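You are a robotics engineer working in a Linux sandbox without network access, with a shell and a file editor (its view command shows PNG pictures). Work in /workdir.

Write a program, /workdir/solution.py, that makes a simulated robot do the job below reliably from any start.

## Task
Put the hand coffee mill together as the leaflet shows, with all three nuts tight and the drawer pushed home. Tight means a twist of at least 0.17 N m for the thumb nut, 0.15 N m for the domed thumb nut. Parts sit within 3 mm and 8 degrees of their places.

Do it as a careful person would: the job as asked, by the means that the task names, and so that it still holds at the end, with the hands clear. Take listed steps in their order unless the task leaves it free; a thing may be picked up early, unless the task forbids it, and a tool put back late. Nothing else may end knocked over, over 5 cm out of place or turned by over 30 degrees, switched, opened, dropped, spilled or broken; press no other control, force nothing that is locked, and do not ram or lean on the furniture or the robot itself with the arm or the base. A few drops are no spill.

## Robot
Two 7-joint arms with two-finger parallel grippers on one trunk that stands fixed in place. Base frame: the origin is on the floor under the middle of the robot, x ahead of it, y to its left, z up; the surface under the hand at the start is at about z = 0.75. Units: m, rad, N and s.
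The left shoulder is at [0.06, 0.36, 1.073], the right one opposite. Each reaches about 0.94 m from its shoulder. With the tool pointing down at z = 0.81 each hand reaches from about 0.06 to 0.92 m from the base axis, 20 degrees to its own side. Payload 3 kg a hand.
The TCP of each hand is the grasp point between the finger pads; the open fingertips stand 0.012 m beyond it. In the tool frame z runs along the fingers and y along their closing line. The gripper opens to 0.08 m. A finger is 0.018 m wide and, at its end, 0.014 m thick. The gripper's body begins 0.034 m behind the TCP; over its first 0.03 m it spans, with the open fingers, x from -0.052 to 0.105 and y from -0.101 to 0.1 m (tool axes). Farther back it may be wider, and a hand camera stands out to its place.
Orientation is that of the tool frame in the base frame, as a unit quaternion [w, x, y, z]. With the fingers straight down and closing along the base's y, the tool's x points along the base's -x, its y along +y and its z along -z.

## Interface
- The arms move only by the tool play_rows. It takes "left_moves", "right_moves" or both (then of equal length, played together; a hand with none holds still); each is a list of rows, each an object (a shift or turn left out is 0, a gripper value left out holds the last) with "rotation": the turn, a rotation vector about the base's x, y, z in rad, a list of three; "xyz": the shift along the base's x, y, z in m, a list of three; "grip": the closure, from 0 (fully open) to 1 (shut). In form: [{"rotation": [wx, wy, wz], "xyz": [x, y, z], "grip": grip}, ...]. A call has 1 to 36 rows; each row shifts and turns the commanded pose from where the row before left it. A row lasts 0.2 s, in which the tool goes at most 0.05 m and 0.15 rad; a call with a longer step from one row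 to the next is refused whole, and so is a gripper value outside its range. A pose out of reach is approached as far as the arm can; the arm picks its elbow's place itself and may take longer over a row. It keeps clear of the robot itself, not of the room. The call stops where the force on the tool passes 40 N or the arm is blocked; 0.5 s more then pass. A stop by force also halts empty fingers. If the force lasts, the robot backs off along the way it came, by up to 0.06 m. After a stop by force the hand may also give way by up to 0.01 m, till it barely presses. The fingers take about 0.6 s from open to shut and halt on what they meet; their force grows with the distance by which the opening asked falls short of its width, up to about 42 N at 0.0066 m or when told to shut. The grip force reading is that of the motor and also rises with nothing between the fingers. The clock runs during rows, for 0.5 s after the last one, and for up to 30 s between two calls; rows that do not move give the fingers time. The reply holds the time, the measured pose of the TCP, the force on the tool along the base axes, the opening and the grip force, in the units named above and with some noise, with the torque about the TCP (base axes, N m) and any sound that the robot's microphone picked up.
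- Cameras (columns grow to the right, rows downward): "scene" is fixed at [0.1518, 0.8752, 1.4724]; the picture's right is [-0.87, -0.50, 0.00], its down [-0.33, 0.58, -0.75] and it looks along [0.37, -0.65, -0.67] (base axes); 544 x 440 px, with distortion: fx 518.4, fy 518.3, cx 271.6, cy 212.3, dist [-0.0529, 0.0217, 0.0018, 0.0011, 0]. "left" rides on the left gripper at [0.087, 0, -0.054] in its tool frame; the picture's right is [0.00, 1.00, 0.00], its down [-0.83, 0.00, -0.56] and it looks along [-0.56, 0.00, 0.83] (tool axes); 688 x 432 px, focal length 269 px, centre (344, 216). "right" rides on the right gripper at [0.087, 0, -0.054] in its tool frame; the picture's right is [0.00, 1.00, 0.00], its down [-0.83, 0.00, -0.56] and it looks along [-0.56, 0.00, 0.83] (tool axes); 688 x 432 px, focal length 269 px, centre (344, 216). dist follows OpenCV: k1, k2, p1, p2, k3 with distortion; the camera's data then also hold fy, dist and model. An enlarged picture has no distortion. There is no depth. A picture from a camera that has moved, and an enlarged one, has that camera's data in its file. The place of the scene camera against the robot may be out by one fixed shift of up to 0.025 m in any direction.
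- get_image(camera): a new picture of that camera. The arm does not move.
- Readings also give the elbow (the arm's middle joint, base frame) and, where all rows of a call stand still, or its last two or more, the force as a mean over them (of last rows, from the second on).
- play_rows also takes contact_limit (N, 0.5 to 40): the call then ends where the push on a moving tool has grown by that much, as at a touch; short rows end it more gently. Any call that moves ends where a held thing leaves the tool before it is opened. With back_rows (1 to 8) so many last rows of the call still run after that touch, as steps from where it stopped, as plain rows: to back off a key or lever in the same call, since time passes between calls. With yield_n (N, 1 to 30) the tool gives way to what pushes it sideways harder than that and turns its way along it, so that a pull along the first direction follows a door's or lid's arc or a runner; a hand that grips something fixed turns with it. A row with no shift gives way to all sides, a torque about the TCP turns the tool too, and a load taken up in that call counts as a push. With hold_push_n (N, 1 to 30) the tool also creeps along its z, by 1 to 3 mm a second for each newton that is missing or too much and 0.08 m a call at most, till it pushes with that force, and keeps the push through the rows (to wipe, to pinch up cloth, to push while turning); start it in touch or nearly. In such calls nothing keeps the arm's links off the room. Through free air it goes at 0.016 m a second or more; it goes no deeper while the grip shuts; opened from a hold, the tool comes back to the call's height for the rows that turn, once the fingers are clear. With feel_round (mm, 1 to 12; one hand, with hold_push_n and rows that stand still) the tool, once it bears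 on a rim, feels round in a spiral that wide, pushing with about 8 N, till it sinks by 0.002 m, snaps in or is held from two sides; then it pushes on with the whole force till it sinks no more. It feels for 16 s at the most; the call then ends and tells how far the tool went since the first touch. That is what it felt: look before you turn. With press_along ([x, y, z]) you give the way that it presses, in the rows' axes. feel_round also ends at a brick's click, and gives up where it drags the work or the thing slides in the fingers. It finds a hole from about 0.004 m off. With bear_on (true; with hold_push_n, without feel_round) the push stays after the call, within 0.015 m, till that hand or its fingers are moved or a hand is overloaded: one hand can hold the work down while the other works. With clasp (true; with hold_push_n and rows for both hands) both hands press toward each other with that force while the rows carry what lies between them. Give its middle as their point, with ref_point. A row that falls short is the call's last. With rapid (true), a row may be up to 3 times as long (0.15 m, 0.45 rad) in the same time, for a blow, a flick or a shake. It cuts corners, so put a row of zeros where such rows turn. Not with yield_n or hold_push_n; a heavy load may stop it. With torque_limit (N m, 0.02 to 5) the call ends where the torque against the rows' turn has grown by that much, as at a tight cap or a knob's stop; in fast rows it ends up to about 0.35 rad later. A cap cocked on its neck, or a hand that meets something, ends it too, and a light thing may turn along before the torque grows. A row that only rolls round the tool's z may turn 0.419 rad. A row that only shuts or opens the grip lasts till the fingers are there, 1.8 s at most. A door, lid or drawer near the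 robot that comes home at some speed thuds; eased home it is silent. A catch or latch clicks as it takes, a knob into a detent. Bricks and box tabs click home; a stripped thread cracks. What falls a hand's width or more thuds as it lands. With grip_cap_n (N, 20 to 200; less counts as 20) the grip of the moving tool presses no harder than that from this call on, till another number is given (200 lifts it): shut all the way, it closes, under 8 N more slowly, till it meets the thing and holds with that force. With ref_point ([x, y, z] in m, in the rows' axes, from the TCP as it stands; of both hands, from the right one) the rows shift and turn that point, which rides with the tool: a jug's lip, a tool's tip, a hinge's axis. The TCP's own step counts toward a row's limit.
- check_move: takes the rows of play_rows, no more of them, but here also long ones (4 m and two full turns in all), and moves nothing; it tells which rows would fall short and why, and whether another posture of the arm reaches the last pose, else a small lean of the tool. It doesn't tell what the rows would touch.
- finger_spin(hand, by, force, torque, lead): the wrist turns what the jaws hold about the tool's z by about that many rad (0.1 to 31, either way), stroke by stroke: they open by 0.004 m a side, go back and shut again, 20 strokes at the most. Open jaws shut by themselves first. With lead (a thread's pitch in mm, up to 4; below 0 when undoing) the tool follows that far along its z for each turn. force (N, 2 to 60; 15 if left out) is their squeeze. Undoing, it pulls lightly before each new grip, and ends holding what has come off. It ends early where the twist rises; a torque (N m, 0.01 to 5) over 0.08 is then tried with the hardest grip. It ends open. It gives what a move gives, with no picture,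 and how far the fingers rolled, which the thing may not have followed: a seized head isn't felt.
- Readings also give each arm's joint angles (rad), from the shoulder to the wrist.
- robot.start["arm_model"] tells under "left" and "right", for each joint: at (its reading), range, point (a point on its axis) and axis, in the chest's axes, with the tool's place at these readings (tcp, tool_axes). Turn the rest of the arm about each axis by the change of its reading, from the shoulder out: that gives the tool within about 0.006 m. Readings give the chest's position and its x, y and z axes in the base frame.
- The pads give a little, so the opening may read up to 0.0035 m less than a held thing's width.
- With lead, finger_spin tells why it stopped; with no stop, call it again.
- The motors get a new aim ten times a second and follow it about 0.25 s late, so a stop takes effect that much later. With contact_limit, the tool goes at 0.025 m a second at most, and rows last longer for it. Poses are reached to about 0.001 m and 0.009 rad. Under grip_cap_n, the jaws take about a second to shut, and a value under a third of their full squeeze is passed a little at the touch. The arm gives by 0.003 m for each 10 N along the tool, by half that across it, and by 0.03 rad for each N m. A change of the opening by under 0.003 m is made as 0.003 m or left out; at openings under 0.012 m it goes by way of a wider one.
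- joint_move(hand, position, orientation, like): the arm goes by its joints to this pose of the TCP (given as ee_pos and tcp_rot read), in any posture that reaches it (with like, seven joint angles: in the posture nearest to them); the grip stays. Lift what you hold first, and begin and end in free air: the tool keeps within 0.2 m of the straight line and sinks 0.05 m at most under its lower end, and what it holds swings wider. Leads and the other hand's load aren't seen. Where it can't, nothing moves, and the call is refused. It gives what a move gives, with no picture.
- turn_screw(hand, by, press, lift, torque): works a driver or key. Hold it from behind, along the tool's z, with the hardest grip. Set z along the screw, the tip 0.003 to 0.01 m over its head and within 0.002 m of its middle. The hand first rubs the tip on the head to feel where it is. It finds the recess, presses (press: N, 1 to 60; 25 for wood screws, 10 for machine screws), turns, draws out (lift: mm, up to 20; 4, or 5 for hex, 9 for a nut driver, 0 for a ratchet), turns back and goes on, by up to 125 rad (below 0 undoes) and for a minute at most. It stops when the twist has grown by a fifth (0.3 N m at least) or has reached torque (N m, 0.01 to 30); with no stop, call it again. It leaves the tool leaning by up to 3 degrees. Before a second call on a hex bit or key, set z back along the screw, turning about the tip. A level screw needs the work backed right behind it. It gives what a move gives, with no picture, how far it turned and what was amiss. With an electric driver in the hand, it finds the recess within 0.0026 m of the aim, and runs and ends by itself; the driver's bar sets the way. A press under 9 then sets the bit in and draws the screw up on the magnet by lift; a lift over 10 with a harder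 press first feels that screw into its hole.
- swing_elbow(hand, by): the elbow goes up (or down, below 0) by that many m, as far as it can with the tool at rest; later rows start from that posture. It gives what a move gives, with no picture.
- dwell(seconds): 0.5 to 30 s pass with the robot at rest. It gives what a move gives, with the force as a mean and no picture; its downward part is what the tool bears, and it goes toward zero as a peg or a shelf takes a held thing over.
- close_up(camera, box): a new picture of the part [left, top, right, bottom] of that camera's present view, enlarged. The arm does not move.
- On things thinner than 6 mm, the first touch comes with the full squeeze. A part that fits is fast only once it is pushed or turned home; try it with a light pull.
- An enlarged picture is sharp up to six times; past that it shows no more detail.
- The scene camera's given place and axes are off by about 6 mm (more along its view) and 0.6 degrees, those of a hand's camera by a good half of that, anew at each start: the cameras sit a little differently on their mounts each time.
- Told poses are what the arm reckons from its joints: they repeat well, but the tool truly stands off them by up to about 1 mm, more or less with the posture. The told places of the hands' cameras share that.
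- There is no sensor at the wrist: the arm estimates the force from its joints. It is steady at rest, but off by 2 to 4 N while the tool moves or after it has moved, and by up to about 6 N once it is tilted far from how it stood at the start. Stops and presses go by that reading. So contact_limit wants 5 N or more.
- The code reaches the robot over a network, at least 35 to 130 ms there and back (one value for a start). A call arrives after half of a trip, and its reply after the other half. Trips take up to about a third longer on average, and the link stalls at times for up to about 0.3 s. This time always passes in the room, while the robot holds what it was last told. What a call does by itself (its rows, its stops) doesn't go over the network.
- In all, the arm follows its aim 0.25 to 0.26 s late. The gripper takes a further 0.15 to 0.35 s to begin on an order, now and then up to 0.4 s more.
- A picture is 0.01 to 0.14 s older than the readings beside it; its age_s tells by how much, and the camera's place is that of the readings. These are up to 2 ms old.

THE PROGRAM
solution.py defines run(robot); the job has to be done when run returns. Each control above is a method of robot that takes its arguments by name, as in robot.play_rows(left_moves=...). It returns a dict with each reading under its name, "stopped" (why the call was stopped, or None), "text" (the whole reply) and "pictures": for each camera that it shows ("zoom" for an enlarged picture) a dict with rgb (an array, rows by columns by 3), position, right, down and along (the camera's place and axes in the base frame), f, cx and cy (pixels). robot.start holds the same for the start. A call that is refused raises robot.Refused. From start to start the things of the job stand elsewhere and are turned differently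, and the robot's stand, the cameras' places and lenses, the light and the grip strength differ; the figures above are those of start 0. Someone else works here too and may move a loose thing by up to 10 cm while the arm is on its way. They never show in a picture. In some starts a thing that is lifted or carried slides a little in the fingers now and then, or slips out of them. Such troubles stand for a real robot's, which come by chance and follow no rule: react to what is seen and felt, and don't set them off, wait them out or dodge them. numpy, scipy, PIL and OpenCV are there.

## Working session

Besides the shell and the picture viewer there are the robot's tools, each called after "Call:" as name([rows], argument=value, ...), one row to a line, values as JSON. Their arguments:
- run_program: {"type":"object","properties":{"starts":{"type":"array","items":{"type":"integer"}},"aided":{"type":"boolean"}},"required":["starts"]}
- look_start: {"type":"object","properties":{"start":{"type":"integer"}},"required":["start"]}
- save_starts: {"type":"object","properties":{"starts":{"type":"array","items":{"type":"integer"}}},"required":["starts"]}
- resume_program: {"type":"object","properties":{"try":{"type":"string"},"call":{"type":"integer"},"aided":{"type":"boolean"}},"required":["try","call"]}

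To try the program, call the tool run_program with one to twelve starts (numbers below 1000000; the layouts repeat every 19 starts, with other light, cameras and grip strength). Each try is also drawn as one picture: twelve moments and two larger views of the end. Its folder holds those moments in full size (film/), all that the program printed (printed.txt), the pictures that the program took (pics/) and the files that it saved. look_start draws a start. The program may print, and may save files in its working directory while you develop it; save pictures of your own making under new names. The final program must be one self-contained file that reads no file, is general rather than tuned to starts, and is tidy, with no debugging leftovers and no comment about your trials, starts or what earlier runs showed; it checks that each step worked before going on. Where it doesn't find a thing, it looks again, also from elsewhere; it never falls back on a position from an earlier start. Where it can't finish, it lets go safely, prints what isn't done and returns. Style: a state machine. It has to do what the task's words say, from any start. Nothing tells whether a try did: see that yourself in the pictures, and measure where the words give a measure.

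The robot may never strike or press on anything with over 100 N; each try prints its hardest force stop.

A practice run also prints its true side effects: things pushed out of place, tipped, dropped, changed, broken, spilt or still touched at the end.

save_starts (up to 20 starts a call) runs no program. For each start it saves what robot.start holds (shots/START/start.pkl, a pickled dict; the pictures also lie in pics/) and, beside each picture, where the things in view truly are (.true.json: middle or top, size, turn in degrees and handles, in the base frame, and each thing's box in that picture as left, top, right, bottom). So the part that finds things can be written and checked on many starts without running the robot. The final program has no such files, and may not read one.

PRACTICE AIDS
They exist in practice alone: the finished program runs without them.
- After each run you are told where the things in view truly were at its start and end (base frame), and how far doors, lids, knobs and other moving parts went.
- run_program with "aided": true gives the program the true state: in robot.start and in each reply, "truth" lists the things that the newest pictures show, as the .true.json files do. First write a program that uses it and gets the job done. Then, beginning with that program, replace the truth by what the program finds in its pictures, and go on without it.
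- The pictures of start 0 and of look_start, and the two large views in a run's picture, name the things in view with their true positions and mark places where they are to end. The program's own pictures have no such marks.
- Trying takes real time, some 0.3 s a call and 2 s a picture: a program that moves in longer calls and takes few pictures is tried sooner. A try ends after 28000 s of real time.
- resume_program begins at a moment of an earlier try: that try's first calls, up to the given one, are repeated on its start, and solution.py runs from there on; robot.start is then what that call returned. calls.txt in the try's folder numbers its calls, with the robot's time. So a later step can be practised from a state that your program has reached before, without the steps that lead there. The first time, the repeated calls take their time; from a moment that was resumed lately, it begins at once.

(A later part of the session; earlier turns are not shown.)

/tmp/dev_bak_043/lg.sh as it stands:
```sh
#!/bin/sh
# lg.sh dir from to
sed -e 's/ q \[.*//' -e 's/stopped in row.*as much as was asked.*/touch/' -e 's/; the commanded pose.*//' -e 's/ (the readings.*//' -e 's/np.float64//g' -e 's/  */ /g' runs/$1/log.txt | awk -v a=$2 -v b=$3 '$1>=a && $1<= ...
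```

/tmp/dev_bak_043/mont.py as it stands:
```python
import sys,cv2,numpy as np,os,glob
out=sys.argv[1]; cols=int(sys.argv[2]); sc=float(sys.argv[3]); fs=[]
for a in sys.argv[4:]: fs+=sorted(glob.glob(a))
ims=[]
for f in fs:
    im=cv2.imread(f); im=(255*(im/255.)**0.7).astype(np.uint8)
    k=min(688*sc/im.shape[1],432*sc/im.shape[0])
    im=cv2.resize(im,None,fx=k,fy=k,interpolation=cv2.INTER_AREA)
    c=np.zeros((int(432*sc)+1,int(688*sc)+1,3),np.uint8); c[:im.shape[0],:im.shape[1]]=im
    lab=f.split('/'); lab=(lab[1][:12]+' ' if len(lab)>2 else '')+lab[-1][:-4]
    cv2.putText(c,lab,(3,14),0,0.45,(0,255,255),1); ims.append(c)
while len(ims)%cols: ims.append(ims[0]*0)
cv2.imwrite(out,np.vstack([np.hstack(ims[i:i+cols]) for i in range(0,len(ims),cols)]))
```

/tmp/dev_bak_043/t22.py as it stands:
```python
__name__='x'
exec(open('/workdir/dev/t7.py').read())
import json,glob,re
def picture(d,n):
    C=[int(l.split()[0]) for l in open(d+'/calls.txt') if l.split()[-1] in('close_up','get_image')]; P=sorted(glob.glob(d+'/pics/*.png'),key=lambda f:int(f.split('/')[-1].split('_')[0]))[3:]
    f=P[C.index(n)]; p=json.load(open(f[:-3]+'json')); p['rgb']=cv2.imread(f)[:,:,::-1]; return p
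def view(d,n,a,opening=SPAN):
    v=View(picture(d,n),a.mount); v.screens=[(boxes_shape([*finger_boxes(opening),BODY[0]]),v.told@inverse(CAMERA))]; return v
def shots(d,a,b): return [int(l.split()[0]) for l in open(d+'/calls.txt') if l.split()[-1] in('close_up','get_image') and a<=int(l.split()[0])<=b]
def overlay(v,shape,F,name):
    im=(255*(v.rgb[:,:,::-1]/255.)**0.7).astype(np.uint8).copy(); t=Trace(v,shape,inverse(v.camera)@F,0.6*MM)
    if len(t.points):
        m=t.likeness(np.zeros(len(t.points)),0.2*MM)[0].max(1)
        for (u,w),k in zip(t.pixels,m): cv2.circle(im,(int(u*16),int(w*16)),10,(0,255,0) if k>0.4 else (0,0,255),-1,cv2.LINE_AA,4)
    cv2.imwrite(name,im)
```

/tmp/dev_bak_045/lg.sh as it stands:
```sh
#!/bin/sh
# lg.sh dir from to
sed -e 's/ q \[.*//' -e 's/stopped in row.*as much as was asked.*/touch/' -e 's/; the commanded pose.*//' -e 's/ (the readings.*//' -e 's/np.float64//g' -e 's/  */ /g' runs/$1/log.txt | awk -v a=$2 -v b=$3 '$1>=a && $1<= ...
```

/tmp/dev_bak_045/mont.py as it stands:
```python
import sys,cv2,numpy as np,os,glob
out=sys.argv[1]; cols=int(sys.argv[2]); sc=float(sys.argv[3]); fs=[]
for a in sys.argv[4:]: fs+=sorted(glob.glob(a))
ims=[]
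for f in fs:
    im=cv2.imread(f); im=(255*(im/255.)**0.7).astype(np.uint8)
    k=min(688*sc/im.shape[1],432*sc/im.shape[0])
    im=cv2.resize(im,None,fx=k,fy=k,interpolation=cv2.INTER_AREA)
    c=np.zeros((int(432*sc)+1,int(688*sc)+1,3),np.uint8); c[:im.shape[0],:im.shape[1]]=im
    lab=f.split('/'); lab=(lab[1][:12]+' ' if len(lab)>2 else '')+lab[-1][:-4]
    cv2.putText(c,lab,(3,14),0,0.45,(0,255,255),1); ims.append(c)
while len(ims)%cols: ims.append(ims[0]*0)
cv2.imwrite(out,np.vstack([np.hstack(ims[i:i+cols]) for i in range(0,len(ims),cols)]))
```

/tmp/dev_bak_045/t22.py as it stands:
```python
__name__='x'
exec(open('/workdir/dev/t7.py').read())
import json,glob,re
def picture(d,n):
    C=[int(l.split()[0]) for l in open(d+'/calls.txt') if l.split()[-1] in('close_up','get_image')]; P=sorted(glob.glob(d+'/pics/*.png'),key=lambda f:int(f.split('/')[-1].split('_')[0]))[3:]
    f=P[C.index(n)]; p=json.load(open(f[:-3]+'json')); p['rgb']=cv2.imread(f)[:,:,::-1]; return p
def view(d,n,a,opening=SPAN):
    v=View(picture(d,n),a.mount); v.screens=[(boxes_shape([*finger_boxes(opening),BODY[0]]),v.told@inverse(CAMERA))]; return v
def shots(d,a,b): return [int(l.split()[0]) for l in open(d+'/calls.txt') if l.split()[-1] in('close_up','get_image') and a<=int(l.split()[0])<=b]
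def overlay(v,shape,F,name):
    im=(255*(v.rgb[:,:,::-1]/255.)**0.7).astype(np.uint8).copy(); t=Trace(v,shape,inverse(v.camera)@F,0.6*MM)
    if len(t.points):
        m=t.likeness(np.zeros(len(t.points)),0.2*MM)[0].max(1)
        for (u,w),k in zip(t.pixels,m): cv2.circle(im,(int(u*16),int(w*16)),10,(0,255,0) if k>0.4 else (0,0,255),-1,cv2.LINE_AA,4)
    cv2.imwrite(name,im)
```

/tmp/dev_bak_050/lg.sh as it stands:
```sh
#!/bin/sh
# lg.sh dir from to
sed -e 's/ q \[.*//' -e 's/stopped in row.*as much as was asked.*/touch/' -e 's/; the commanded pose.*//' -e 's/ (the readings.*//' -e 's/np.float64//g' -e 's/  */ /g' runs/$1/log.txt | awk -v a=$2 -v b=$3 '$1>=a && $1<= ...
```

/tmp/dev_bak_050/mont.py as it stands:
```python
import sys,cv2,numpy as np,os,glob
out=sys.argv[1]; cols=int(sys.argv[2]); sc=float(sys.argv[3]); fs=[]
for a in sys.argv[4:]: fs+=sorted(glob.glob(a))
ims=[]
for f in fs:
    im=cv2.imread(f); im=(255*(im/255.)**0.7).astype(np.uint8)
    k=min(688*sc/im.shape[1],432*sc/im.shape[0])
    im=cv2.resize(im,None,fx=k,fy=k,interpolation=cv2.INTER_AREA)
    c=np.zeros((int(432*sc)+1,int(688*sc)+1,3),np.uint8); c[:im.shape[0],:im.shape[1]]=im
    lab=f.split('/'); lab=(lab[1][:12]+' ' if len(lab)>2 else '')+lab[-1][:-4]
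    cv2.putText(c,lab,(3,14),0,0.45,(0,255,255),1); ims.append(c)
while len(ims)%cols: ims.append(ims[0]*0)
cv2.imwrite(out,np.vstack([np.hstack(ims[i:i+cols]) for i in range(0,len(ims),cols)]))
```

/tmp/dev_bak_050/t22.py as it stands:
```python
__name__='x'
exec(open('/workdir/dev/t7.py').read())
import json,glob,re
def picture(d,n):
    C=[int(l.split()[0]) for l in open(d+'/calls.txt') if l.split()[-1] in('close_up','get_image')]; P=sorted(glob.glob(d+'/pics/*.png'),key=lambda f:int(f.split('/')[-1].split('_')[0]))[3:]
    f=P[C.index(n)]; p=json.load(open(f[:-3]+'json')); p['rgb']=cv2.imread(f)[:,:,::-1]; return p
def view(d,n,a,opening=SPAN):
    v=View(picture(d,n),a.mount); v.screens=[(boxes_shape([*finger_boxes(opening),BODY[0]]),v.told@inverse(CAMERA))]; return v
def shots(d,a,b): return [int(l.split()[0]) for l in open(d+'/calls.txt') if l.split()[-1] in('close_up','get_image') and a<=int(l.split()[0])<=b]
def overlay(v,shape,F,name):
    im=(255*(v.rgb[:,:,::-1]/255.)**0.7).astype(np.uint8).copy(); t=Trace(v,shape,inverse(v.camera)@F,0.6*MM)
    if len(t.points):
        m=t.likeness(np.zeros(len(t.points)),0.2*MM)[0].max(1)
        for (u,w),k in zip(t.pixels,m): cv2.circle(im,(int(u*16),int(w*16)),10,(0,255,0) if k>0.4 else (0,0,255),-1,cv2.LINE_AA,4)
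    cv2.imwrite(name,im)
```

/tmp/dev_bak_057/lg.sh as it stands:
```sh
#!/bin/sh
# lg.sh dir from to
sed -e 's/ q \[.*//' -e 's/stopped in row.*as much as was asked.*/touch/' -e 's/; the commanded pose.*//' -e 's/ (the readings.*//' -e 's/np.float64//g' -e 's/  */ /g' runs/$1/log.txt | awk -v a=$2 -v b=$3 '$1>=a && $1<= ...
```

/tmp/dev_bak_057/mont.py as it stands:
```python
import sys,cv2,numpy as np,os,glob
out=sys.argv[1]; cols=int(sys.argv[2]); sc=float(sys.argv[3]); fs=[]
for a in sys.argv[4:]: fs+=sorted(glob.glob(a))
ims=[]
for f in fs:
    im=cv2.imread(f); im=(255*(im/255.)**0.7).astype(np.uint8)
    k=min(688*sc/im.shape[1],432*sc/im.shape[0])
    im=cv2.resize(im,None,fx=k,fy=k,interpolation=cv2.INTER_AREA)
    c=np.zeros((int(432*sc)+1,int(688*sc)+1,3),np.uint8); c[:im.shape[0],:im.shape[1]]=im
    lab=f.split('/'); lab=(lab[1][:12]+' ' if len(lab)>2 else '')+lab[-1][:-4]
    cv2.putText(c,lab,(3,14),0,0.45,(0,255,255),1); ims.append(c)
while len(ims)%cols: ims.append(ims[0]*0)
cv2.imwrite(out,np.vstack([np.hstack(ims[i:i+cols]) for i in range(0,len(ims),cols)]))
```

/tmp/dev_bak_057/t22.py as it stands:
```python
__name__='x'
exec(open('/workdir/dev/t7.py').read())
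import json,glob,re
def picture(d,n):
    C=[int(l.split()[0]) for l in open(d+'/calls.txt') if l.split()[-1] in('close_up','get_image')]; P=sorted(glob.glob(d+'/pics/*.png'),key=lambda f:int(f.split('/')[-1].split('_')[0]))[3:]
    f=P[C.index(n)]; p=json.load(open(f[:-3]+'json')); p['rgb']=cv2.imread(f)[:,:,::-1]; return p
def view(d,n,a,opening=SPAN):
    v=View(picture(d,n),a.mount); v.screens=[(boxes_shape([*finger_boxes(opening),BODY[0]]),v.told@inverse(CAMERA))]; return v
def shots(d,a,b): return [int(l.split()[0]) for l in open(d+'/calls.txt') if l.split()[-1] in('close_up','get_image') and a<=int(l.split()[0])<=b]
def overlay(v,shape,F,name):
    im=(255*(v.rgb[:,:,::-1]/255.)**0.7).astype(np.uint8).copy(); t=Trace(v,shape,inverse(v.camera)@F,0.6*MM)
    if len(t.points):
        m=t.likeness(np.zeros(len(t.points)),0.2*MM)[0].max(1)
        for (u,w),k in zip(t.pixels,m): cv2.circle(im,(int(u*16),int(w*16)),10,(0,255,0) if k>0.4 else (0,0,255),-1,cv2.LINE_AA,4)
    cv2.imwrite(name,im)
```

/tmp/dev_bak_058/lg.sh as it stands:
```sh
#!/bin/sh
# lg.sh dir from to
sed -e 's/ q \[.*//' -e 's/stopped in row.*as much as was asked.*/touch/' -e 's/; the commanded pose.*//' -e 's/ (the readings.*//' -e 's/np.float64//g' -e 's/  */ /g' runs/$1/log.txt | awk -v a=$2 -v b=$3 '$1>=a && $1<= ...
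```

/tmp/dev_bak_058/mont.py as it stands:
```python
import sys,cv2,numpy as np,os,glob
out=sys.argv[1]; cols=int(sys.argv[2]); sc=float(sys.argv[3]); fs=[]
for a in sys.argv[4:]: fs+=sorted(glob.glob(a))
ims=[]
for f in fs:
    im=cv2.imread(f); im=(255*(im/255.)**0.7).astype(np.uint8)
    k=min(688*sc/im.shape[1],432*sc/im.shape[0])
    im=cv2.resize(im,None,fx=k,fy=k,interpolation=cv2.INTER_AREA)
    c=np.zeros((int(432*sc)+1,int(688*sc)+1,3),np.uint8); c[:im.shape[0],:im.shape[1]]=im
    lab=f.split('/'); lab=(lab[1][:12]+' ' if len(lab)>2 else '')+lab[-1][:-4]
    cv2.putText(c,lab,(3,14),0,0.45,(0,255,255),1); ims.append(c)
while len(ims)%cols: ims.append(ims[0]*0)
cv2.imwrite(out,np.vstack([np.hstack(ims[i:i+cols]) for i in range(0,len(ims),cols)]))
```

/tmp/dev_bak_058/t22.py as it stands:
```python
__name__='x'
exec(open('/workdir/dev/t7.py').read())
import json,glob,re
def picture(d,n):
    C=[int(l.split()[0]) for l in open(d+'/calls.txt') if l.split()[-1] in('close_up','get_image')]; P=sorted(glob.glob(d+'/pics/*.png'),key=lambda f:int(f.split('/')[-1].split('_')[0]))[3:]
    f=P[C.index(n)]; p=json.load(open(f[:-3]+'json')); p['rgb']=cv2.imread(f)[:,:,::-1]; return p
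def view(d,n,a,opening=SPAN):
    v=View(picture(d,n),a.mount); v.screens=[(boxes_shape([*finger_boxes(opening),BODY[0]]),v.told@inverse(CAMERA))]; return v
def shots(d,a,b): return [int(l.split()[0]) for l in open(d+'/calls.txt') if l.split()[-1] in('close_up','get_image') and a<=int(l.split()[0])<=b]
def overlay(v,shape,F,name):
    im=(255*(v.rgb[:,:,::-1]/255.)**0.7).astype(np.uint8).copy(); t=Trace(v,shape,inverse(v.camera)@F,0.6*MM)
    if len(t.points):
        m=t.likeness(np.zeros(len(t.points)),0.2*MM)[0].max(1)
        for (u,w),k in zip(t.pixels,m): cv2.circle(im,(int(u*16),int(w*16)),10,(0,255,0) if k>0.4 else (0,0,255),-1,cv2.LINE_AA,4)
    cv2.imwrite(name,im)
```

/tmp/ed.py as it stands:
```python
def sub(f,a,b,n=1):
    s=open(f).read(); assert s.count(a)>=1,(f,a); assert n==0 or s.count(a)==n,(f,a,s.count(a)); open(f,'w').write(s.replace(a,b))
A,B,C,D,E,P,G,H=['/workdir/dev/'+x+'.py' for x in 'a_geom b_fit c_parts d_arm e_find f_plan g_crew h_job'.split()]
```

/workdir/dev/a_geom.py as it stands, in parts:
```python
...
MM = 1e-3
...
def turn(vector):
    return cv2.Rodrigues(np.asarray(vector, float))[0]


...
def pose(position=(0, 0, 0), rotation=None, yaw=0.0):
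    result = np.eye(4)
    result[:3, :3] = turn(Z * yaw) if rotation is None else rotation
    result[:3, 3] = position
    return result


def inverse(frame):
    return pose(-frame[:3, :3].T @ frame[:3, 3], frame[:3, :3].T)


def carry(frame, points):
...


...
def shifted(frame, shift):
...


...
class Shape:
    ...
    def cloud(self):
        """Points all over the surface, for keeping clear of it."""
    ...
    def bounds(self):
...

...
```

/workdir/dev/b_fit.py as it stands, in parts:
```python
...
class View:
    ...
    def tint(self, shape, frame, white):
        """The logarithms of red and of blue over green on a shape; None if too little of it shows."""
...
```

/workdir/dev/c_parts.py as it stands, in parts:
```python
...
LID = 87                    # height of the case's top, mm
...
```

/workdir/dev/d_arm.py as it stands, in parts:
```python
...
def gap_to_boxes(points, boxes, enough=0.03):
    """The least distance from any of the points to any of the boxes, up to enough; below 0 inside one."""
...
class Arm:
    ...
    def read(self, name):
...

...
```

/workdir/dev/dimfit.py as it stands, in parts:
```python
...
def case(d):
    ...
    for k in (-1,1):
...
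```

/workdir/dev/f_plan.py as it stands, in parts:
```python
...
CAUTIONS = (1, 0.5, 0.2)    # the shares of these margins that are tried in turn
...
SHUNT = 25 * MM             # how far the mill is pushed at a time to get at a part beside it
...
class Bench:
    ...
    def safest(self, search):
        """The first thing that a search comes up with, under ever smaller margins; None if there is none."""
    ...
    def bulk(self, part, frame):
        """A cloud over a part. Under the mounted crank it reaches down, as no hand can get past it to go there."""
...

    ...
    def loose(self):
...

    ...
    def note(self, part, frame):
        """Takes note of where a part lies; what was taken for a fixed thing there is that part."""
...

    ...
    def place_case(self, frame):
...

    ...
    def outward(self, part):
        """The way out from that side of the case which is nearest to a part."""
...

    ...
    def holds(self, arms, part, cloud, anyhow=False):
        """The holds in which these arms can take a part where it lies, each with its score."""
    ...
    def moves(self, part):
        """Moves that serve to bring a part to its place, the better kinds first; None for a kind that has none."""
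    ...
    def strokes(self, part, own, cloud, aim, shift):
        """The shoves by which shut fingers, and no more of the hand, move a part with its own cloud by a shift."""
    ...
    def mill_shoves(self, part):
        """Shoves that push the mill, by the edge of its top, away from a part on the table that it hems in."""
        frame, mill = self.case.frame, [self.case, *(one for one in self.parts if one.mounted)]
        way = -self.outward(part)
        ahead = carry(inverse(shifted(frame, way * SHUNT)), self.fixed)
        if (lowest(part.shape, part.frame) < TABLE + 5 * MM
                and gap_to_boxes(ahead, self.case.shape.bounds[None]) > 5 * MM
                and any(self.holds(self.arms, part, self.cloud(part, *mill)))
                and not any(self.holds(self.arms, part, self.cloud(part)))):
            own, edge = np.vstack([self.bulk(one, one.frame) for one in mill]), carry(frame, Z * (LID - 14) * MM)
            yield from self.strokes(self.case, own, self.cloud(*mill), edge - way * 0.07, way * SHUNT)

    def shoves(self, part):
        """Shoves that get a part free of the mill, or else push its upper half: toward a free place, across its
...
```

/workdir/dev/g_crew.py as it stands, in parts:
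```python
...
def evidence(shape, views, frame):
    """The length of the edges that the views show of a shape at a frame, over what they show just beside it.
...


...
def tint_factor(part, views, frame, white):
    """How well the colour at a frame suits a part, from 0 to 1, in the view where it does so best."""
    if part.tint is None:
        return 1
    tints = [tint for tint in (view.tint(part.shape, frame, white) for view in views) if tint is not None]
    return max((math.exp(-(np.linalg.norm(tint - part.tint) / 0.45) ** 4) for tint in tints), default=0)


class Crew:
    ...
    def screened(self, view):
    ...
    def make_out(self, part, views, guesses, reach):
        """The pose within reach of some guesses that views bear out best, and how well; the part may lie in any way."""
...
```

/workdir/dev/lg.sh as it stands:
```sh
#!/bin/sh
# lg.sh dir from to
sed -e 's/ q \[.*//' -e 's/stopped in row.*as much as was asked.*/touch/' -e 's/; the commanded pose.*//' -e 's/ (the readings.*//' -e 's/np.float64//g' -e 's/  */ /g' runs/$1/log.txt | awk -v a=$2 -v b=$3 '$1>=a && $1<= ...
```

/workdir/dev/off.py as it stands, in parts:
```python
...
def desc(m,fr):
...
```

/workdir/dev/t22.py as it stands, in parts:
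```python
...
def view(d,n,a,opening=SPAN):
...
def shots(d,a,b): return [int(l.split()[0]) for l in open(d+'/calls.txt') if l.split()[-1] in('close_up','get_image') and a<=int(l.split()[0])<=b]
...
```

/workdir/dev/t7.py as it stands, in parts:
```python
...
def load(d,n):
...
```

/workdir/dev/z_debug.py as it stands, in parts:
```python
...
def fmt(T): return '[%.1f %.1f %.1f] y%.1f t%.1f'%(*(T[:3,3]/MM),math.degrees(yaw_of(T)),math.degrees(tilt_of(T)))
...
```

```bash
cd /workdir; cat > /tmp/t.py <<'EOF'
exec(open('/workdir/dev/t22.py').read())
d='runs/059_start187'
c,b=load(d,299); p=b.nuts[1]; F=pickle.load(open('/tmp/F187.pk','rb')); b.note(p,F)
self=b; part=p
for cau in CAUTIONS:
    b.caution=cau
    frame, mill = self.case.frame, [self.case, *(one for one in self.parts if one.mounted)]
    way = -self.outward(part)
    ahead = carry(inverse(shifted(frame, way * SHUNT)), self.fixed)
    own, edge = np.vstack([self.bulk(one, one.frame) for one in mill]), carry(frame, Z * (LID - 14) * MM)
    print(cau,way,gap_to_boxes(ahead, self.case.shape.bounds[None]),len(list(self.holds(self.arms, part, self.cloud(part, *mill)))),len(list(self.holds(self.arms, part, self.cloud(part,b.crank, *mill)))),next(self.strokes(self.case, own, self.cloud(*mill), edge - way * 0.07, way * SHUNT),None) is not None)
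import matplotlib
EOF
python3 /tmp/t.py 2>&1 | tail -8; cat > /tmp/ev/tints.py <<'EOF'
exec(open('/workdir/dev/t22.py').read())
R_=pickle.load(open('/tmp/ev/out0.pk','rb'))+pickle.load(open('/tmp/ev/out1.pk','rb'))
out=[]
for e in R_:
    if e['met']<.5 or e['ev']<110 and e['tag'][:12] in('046_start133','058_start179'): continue
    tag=e['tag']; d='runs/'+tag.rsplit('_',1)[0]; n=int(tag.rsplit('_',1)[1])
    S=[int(f[-6:-3]) for f in glob.glob(d+'/st[0-9]*.pk')]; st=max([k for k in S if k<=n],default=min(S))
    c,b=load(d,st); p=next(p for p in b.parts if p.name==e['name']); p.known=False
    V=[c.screened(view(d,k,b.left)) for k in shots(d,n-10,n)[-2:]]
    out.append((e['name'],tag,e['tint'],[t for t in (v.tint(p.shape,e['F'],b.left.white) for v in V) if t is not None],p.tint))
pickle.dump(out,open('/tmp/ev/tints.pk','wb'))
out.sort(key=lambda r:r[2])
for r in out[:30]: print(r[0][:8],r[1],'%.2f'%r[2],np.round(r[3],2).tolist(),r[4])
EOF
python3 /tmp/ev/tints.py
```

```text
1 [ 0.96542421  0.26068388 -0.        ] 0.03 0 26 True
0.5 [ 0.96542421  0.26068388 -0.        ] 0.03 0 28 True
0.2 [ 0.96542421  0.26068388 -0.        ] 0.03 0 28 True
Traceback (most recent call last):
  File "/tmp/t.py", line 12, in <module>
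    import matplotlib
ModuleNotFoundError: No module named 'matplotlib'
first th 045_start114_213 0.33 [[0.28, -1.0]] (0.15, -0.56)
spindle 045_start122_52 0.55 [[0.28, -0.44], [0.26, -0.41]] (0.08, -0.06)
spindle 045_start122_56 0.65 [[0.29, -0.4], [0.24, -0.39]] (0.08, -0.06)
drawer 056_start158_594 0.83 [[0.44, -0.55], [0.59, -0.73]] (0.33, -0.27)
first th 045_start122_76 0.87 [[0.17, -0.83], [0.16, -0.84]] (0.15, -0.56)
second t 058_start174_297 0.90 [[0.09, -0.31], [0.07, -0.23]] (0.15, -0.56)
hopper 050_start144_120 0.91 [[0.39, -1.37], [0.21, -1.19]] (0.44, -1.1)
drawer 056_start158_598 0.92 [[0.52, -0.41], [0.55, -0.76]] (0.33, -0.27)
first th 045_start122_80 0.94 [[0.27, -1.08], [0.17, -0.79]] (0.15, -0.56)
second t 046_start128_362 0.95 [[0.2, -0.76], [0.22, -0.78]] (0.15, -0.56)
drawer 045_start114_659 0.96 [[0.17, -0.15], [0.16, -0.13]] (0.33, -0.27)
drawer 043_start111_817 0.97 [[0.2, -0.13], [0.17, -0.12]] (0.33, -0.27)
second t 046_start133_387 0.97 [[0.23, -0.81], [0.23, -0.73]] (0.15, -0.56)
first th 045_start114_245 0.97 [[0.2, -0.74], [0.19, -0.85]] (0.15, -0.56)
drawer 043_start111_794 0.98 [[0.51, -0.29], [0.19, -0.1]] (0.33, -0.27)
drawer 043_start109_615 0.98 [[0.49, -0.39], [0.18, -0.18]] (0.33, -0.27)
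hopper 046_start130_51 0.98 [[0.29, -0.87], [0.36, -1.26]] (0.44, -1.1)
drawer 050_start136_806 0.98 [[0.2, -0.15], [0.22, -0.11]] (0.33, -0.27)
ring bur 057_start162_52 0.98 [[0.24, -0.12], [0.21, -0.04]] (0.04, 0.0)
ring bur 057_start162_56 0.98 [[0.16, 0.13], [0.14, -0.2]] (0.04, 0.0)
drawer 043_start111_763 0.98 [[0.38, -0.11], [0.12, -0.08]] (0.33, -0.27)
drawer 050_start136_810 0.98 [[0.18, -0.15], [0.31, -0.11]] (0.33, -0.27)
first th 043_start111_318 0.99 [[0.19, -0.8], [0.18, -0.71]] (0.15, -0.56)
domed nu 056_start159_75 0.99 [[-0.04, 0.18], [-0.07, 0.15]] (0.03, 0.03)
ring bur 050_start143_52 0.99 [[0.01, 0.15], [0.2, -0.1]] (0.04, 0.0)
hopper 058_start182_121 0.99 [[0.4, -1.29], [0.29, -1.09]] (0.44, -1.1)
first th 058_start179_168 0.99 [[0.15, -0.4], [0.12, -0.42]] (0.15, -0.56)
ring bur 050_start143_56 0.99 [[0.17, 0.06], [0.21, -0.15]] (0.04, 0.0)
first th 043_start111_314 0.99 [[0.21, -0.69], [0.14, -0.37]] (0.15, -0.56)
drawer 045_start114_655 0.99 [[0.11, -0.15], [0.21, -0.19]] (0.33, -0.27)
```

```bash
cd /workdir; cat > /tmp/e2.py <<'EOF'
exec(open('/tmp/ed.py').read())
sub(G,'''    """How well the colour at a frame suits a part, from 0 to 1, in the view where it does so best."""
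    if part.tint is None:
        return 1
    tints = [tint for tint in (view.tint(part.shape, frame, white) for view in views) if tint is not None]
    return max((math.exp(-(np.linalg.norm(tint - part.tint) / 0.45) ** 4) for tint in tints), default=0)
''','''    """How well the colour at a frame suits a part, from 0 to 1, in the view where it does so best. In the shade of
    the case a colour may look much deeper."""
    if part.tint is None:
        return 1
    tints = [tint for tint in (view.tint(part.shape, frame, white) for view in views) if tint is not None]
    misfits = (np.linalg.norm(tint - depth * np.array(part.tint)) for tint in tints for depth in (1, 1.5, 2, 2.5))
    return math.exp(-(min(misfits, default=math.inf) / 0.45) ** 4)
''')
sub(P,'''        """Shoves that push the mill, by the edge of its top, away from a part on the table that it hems in."""
        frame, mill''','''        """Shoves that push the mill, by the edge of its top, away from a part on the table that it hems in, be it
        together with other loose parts."""
        def takeable(*without):
            return any(self.holds(self.arms, part, self.cloud(*without)))

        frame, mill''')
sub(P,'''                and any(self.holds(self.arms, part, self.cloud(part, *mill)))
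                and not any(self.holds(self.arms, part, self.cloud(part)))):
''','''                and any(takeable(*gone, *mill) and not takeable(*gone) for gone in ([part], self.loose()))):
''')
EOF
python3 /tmp/e2.py; cat > /tmp/t.py <<'EOF'
exec(open('/workdir/dev/t22.py').read())
d='runs/059_start187'
c,b=load(d,274); p=b.nuts[1]; c2,b2=load(d,299); b.place_case(b2.case.frame); p.known=False
F=pickle.load(open('/tmp/F187.pk','rb'))
for n,reach,g in ((280,.07,p.frame),(295,.07,F),(299,.015,F),(307,.015,F),(500,.07,pose((.495,.32,.769),turn(X*3.14))),(504,.015,pose((.494,.32,.772),turn(X*3.14)))):
    V=[c.screened(view(d,k,b.left)) for k in shots(d,n-6,n)[-2:]]
    G,m=c.make_out(p,V,[g],reach); print(n,fmt(G),'%.2f'%m,'ev %.0f'%(evidence(p.shape,V,G)/MM))
b.note(p,F); t0=time.time()
s=b.safest(lambda:b.shoves(p)); print(s.arm.side,s.part.name,fmt(s.start),fmt(s.end),time.time()-t0)
b.place_case(shifted(b.case.frame,(s.end-s.start)[:3,3]*.8))
m=b.safest(lambda:b.moves(p)); print(desc(m,m and m.hold.part.frame))
EOF
python3 /tmp/t.py; cat dev/res.sh; cat dev/z_res.py
```

```text
280 [521.7 234.5 759.1] yaw -124.4 tilt 70.53 0.37 ev 10
295 [500.0 325.2 773.0] yaw 165.3 tilt 147.02 0.68 ev 90
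299 [500.2 325.1 772.7] yaw -59.5 tilt 147.13 0.72 ev 85
307 [500.2 325.0 772.3] yaw -19.8 tilt 147.17 0.70 ev 80
500 [500.1 325.2 772.6] yaw 82.8 tilt 145.98 0.67 ev 88
504 [499.8 325.1 772.9] yaw 104.6 tilt 146.92 0.65 ev 70
left case [500.5 273.6 836.7] yaw 180.0 tilt 162.81 [529.4 281.4 836.7] yaw 180.0 tilt 162.81 0.35253214836120605
l crank h-2.8>-2.8 lean -0.00 to [393.9 498.5 750.0] yaw 108.5 tilt 0.02
#!/bin/sh
# res.sh dir call [extra python]
cat > /workdir/dev/z_x1.py <<EE

def run(robot):
  try:
    j=resumed(robot,'$1',$2); b=j.bench; c=j.crew; j.measured=True
    global TIME_ALLOWED
    TIME_ALLOWED=_T[0]+${4:-300}; _CAP[0]=TIME_ALLOWED+200
    $3
    j.survey0=j.survey
    def first():
        j.survey=j.survey0; return State.PLAN
    j.survey=first; j.run()
  except BaseException: log(traceback.format_exc())
EE
sh /workdir/dev/build.sh "z_debug.py z_res.py z_x1.py"

class _Proxy:
    def __init__(s,robot,start): s._r=robot; s.start=start
    def __getattr__(s,n): return getattr(s._r,n)
def resumed(robot,d,n):
    d='/workdir/runs/'+d; j=_J[0]=Job(_Proxy(robot,pickle.load(open(d+'/start.pk','rb')))); j._start=j.bench.left.robot.start
    pickle.dump(j._start,open('start.pk','wb'))
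    b=j.bench; s=pickle.load(open(f'{d}/st{n:03d}.pk','rb')); b.fixed=s['fixed'].astype(float); j.surveyed=True
    for p,v in zip(b.parts,s['parts']): p.frame,p.known,p.mounted,p.done,p.spoilt=v
    for a,v in zip(b.arms,s['arms']): a.mount,a.calibrated,a.reading=v
    for a in b.arms: a.play([{}])
    _T[0]=max(a.reading['t'] for a in b.arms); _C[0]=n
    j.step=next(p for p in b.parts if not p.done)
    return j
```

```bash
cd /workdir; sh dev/res.sh 059_start187 274 pass 1100
```

```text
(no output)
```

Call:
resume_program(try="059_start187", call=274)

```text
start 187: the program ran to its end; ended at 1611 s after 410 calls; force stops 0; side effects: none; picture: runs/060_start187/film.png
truly, at the start (base frame, m): mill case middle [0.653, 0.303, 0.802], turned 76.0 degrees; burr spindle middle [0.355, 0.458, 0.808], turned -89.0 degrees; ring burr middle [0.497, 0.45, 0.765], turned 160.0 degrees; hopper middle [0.698, 0.569, 0.777], turned 93.0 degrees; thrust collar middle [0.567, 0.679, 0.754], turned -122.0 degrees; crank middle [0.475, 0.343, 0.769], turned 109.0 degrees; grounds drawer middle [0.453, 0.094, 0.771], turned 115.0 degrees; thumb nut middle [0.466, 0.243, 0.759], turned 15.0 degrees; thumb nut middle [0.364, 0.329, 0.759], turned -167.0 degrees; domed thumb nut middle [0.573, 0.138, 0.76], turned 171.0 degrees; vanilla syrup middle [0.578, -0.115, 0.816], turned -84.0 degrees; mint syrup middle [0.508, -0.19, 0.816], turned -87.0 degrees; cherry syrup middle [0.668, -0.195, 0.816], turned -98.0 degrees; mill leaflet middle [0.862, 0.325, 0.883], turned -92.0 degrees
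truly, at the end (base frame, m): mill case middle [0.591, 0.299, 0.802], turned -165.0 degrees; burr spindle middle [0.591, 0.299, 0.862], turned -119.0 degrees; ring burr middle [0.591, 0.299, 0.832], turned -164.0 degrees; hopper middle [0.591, 0.299, 0.864], turned 60.0 degrees; thrust collar middle [0.567, 0.679, 0.754], turned -122.0 degrees; crank middle [0.474, 0.343, 0.769], turned 107.0 degrees; grounds drawer middle [0.453, 0.094, 0.771], turned 115.0 degrees; thumb nut middle [0.496, 0.323, 0.764], turned -157.0 degrees; domed thumb nut middle [0.573, 0.138, 0.76], turned 171.0 degrees; syrup stand middle [0.563, -0.38, 0.767], turned -90.0 degrees
second thumb nut: the second thumb nut is nowhere to be seen
second thumb nut: the second thumb nut is nowhere to be seen
second thumb nut: the second thumb nut is nowhere to be seen
second thumb nut: the second thumb nut is nowhere to be seen
second thumb nut: the second thumb nut is nowhere to be seen
second thumb nut: the second thumb nut is nowhere to be seen
second thumb nut: the second thumb nut is nowhere to be seen
second thumb nut: the second thumb nut is nowhere to be seen
second thumb nut: the second thumb nut is nowhere to be seen
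second thumb nut: the second thumb nut is nowhere to be seen
second thumb nut: the second thumb nut is nowhere to be seen
second thumb nut: the second thumb nut is nowhere to be seen
Not done: second thumb nut, collar, crank, domed nut, drawer.
```

```bash
cd /workdir; sh dev/lg.sh 060_start187 0 900 200 | grep -v "swing_elbow\|joint_move" | head -50; ls runs/060_start187/pics | head -30 | tr '\n' ' '
```

```text
 443.3 c274 PLAN second thumb nut
 443.3 c274 FIND second thumb nut
 454.6 c280 make_out d000 second thumb nut met 0.32 ev 4 [472.8 287.5 752.0] y-46.4 t17.3 -> [498.9 302.8 758.7] y111.9 t72.4
 475.7 c289 fit d001 sight_case case met 0.87 d [-0.2 -0.5 -0.6] [ 0. -0. 0.2] [591.3 297.9 749.9] y-164.8 t0.0
 482.9 c291 spot second thumb nut 0.09 [690.3 457.7 764.5] y-57.9 t90.0 | 0.06 [500.2 458.4 761.1] y-87.9 t90.0 | 0.06 [666.3 445.4 749.4] y-0.0 t0.0 tint [[0.16, -0.3], [0.17, -0.24]]
 502.0 c295 make_out d002 second thumb nut met 0.30 ev 20 [499.8 325.2 772.0] y-76.1 t146.5 -> [475.6 329.0 753.4] y-0.0 t2.3
 526.1 c307 spot second thumb nut 0.13 [761.4 188.7 752.8] y87.3 t53.8 | 0.12 [544.9 527.8 761.6] y-92.6 t90.0 | 0.12 [749.4 545.3 753.1] y86.3 t53.8 tint [[0.21, -0.26], [0.01, -0.05]]
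 557.1 c312 make_out d003 second thumb nut met 0.31 ev 11 [622.6 394.8 766.7] y-149.0 t110.4 -> [668.4 433.0 757.5] y-28.1 t61.2
 567.1 c316 make_out d004 second thumb nut met 0.38 ev 3 [550.7 455.3 765.0] y93.8 t85.3 -> [588.3 481.0 765.7] y-65.6 t119.0
 577.5 c320 make_out d005 second thumb nut met 0.44 ev 5 [761.4 188.7 752.8] y87.3 t53.8 -> [756.9 217.6 758.5] y92.9 t68.6
 577.5 c320 SETBACK the second thumb nut is nowhere to be seen
 577.5 c320 RECOVER second thumb nut
 577.5 c320 PLAN second thumb nut
 577.5 c320 FIND second thumb nut
 601.9 c332 spot second thumb nut 0.16 [687.3 544.4 761.7] y-88.9 t90.0 | 0.14 [696.7 542.3 763.2] y-90.4 t90.0 | 0.12 [768.4 371.2 753.5] y80.7 t53.7 tint [[0.31, -0.28], [0.31, -0.29]]
 631.0 c336 make_out d006 second thumb nut met 0.46 ev 13 [749.1 453.4 761.3] y-121.5 t79.3 -> [780.0 470.5 769.0] y99.9 t115.6
 641.1 c340 make_out d007 second thumb nut met 0.47 ev 3 [748.2 424.6 761.9] y83.7 t79.9 -> [780.0 497.7 767.9] y-125.6 t117.9
 651.1 c344 make_out d008 second thumb nut met 0.56 ev 2 [688.2 432.3 759.4] y158.1 t71.2 -> [776.9 498.1 770.5] y81.0 t130.0
 651.1 c344 SETBACK the second thumb nut is nowhere to be seen
 651.1 c344 RECOVER second thumb nut
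 651.1 c344 PLAN second thumb nut
 651.1 c344 FIND second thumb nut
 674.7 c356 spot second thumb nut 0.14 [748.9 519.0 753.0] y90.4 t53.8 | 0.14 [761.9 193.9 752.7] y86.3 t53.8 | 0.13 [748.8 566.8 752.4] y89.0 t53.8 tint [[0.13, -0.24], [0.24, -0.24]]
 704.2 c360 make_out d009 second thumb nut met 0.39 ev 1 [569.1 454.5 757.5] y96.5 t80.0 -> [588.9 482.4 766.7] y167.2 t114.3
 714.0 c364 make_out d010 second thumb nut met 0.37 ev 7 [552.9 439.9 760.2] y104.1 t94.1 -> [501.5 430.1 763.6] y102.0 t95.5
 724.2 c368 make_out d011 second thumb nut met 0.43 ev 10 [748.9 519.0 753.0] y90.4 t53.8 -> [779.9 470.8 770.1] y-52.8 t120.0
 724.2 c368 SETBACK the second thumb nut is nowhere to be seen
 724.2 c368 RECOVER second thumb nut
 724.2 c368 PLAN second thumb nut
 724.2 c368 FIND second thumb nut
 749.8 c380 spot second thumb nut 0.15 [761.0 187.6 753.9] y87.7 t53.8 | 0.12 [544.5 463.1 762.0] y-92.5 t90.0 | 0.11 [747.8 430.1 756.1] y88.2 t53.8 tint [[0.2, -0.15], [0.02, -0.05]]
 780.6 c384 make_out d012 second thumb nut met 0.37 ev 3 [553.0 459.7 759.9] y-99.2 t93.2 -> [586.9 505.3 767.1] y145.5 t124.0
 790.5 c388 make_out d013 second thumb nut met 0.47 ev 0 [747.2 429.9 756.7] y50.2 t59.1 -> [778.4 508.7 769.9] y115.9 t116.6
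 800.3 c392 make_out d014 second thumb nut met 0.44 ev 10 [761.0 187.6 753.9] y87.7 t53.8 -> [759.6 220.8 754.6] y16.6 t66.9
 800.3 c392 SETBACK the second thumb nut is nowhere to be seen
 800.3 c392 RECOVER second thumb nut
 800.3 c392 PLAN second thumb nut
 800.3 c392 SURVEY second thumb nut
 846.8 c429 spot case 0.24 [588.0 301.1 747.7] y15.5 t0.1 | 0.11 [596.2 271.7 748.4] y15.6 t0.1 | 0.08 [567.4 515.2 750.1] y-0.6 t0.0 tint [[0.33, -0.24], [0.29, -0.29]]
 846.8 c429 spot case 0.23 [593.1 296.6 747.5] y15.2 t0.1 | 0.08 [690.7 307.9 750.3] y178.9 t0.0 | 0.07 [842.1 454.6 749.6] y-1.3 t0.0 tint [[0.33, -0.41], [0.25, -0.15]]
 846.8 c429 calib left [-2.14 2.73 -1.87] [-0.001 -0.0005 0.0043] met 0.56 [590.9 298.7 749.9] y15.1 t0.0
 846.8 c429 orient [590.9 298.7 749.9] y15.1 t0.0 tops [0.56, 0.52] fronts [-22, -49, 97, 10]
 879.2 c439 calib left [-2.76 1.88 -1.63] [-0.0032 0.0008 0.0042] met 0.64 [591.1 298.8 749.8] y15.1 t0.0
 879.2 c439 orient [591.1 298.8 749.8] y15.1 t0.0 tops [0.64, 0.55] fronts [-23, -25, 103, -22]
 879.2 c439 spot second thumb nut 0.08 [605.6 -156.3 750.4] y-0.0 t0.0 | 0.07 [679.9 469.7 749.7] y0.0 t0.0 | 0.07 [668.3 448.4 748.2] y-0.0 t0.0 tint [[0.24, -0.55], [0.02, -0.12]]
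 879.2 c439 spot bottle 0.24 [667.9 -199.6 745.3] y-5.7 t0.0 | 0.21 [506.8 -192.7 745.2] y-0.5 t0.0 | 0.20 [668.2 -194.7 747.9] y80.6 t0.1 | 0.19 [577.3 -115.4 746.8] y9.1 t0.1 | 0.15 [576.8 -114.2 74
 879.2 c439 spot second thumb nut 0.07 [679.9 469.7 749.7] y0.0 t0.0 | 0.07 [668.3 448.4 748.2] y-0.0 t0.0 | 0.05 [784.1 346.1 749.8] y-0.0 t0.0 tint [[0.16, -0.29], [0.17, -0.28]]
 879.2 c439 PLAN second thumb nut
 879.2 c439 FIND second thumb nut
311_zoom.json 311_zoom.png 313_zoom.json 313_zoom.png 316_zoom.json 316_zoom.png 318_zoom.json 318_zoom.png 320_zoom.json 320_zoom.png 322_zoom.json 322_zoom.png 323_zoom.json 323_zoom.png 325_left.json 325_left.png 328_zoom.json 328_zoom.png 330_zoom.json 330_zoom.png 332_left.json 332_left.png 334_left.json 334_left.png 336_left.json 336_left.png 338_left.json 338_left.png 340_left.json 340_left.png 
```

```bash
cd /workdir; head -3 runs/060_start187/calls.txt; grep -c . runs/060_start187/calls.txt; ls runs/060_start187/pics/*.png | sed 's#.*/##' | sort -n | head -14 | tr '\n' ' '; grep "close_up\|get_image" runs/060_start187/calls.txt | awk '$1>270' | head -14;  python3 dev/mont.py /tmp/m.png 2 1 runs/060_start187/d002_ex0.jpg runs/060_start187/d002_ex1.jpg runs/060_start187/d000_ex0.jpg runs/060_start187/d000_ex1.jpg
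```

```text
1 2.0 s play_rows
2 7.0 s play_rows
3 8.2 s swing_elbow
684
311_zoom.png 313_zoom.png 316_zoom.png 318_zoom.png 320_zoom.png 322_zoom.png 323_zoom.png 325_left.png 328_zoom.png 330_zoom.png 332_left.png 334_left.png 336_left.png 338_left.png 273 438.9 s close_up
280 451.5 s close_up
282 454.6 s close_up
284 464.1 s close_up
286 468.4 s close_up
288 472.7 s close_up
290 475.8 s close_up
291 475.8 s close_up
293 483.0 s get_image
295 498.8 s close_up
297 502.1 s close_up
299 508.2 s get_image
301 511.5 s get_image
303 514.3 s get_image
```

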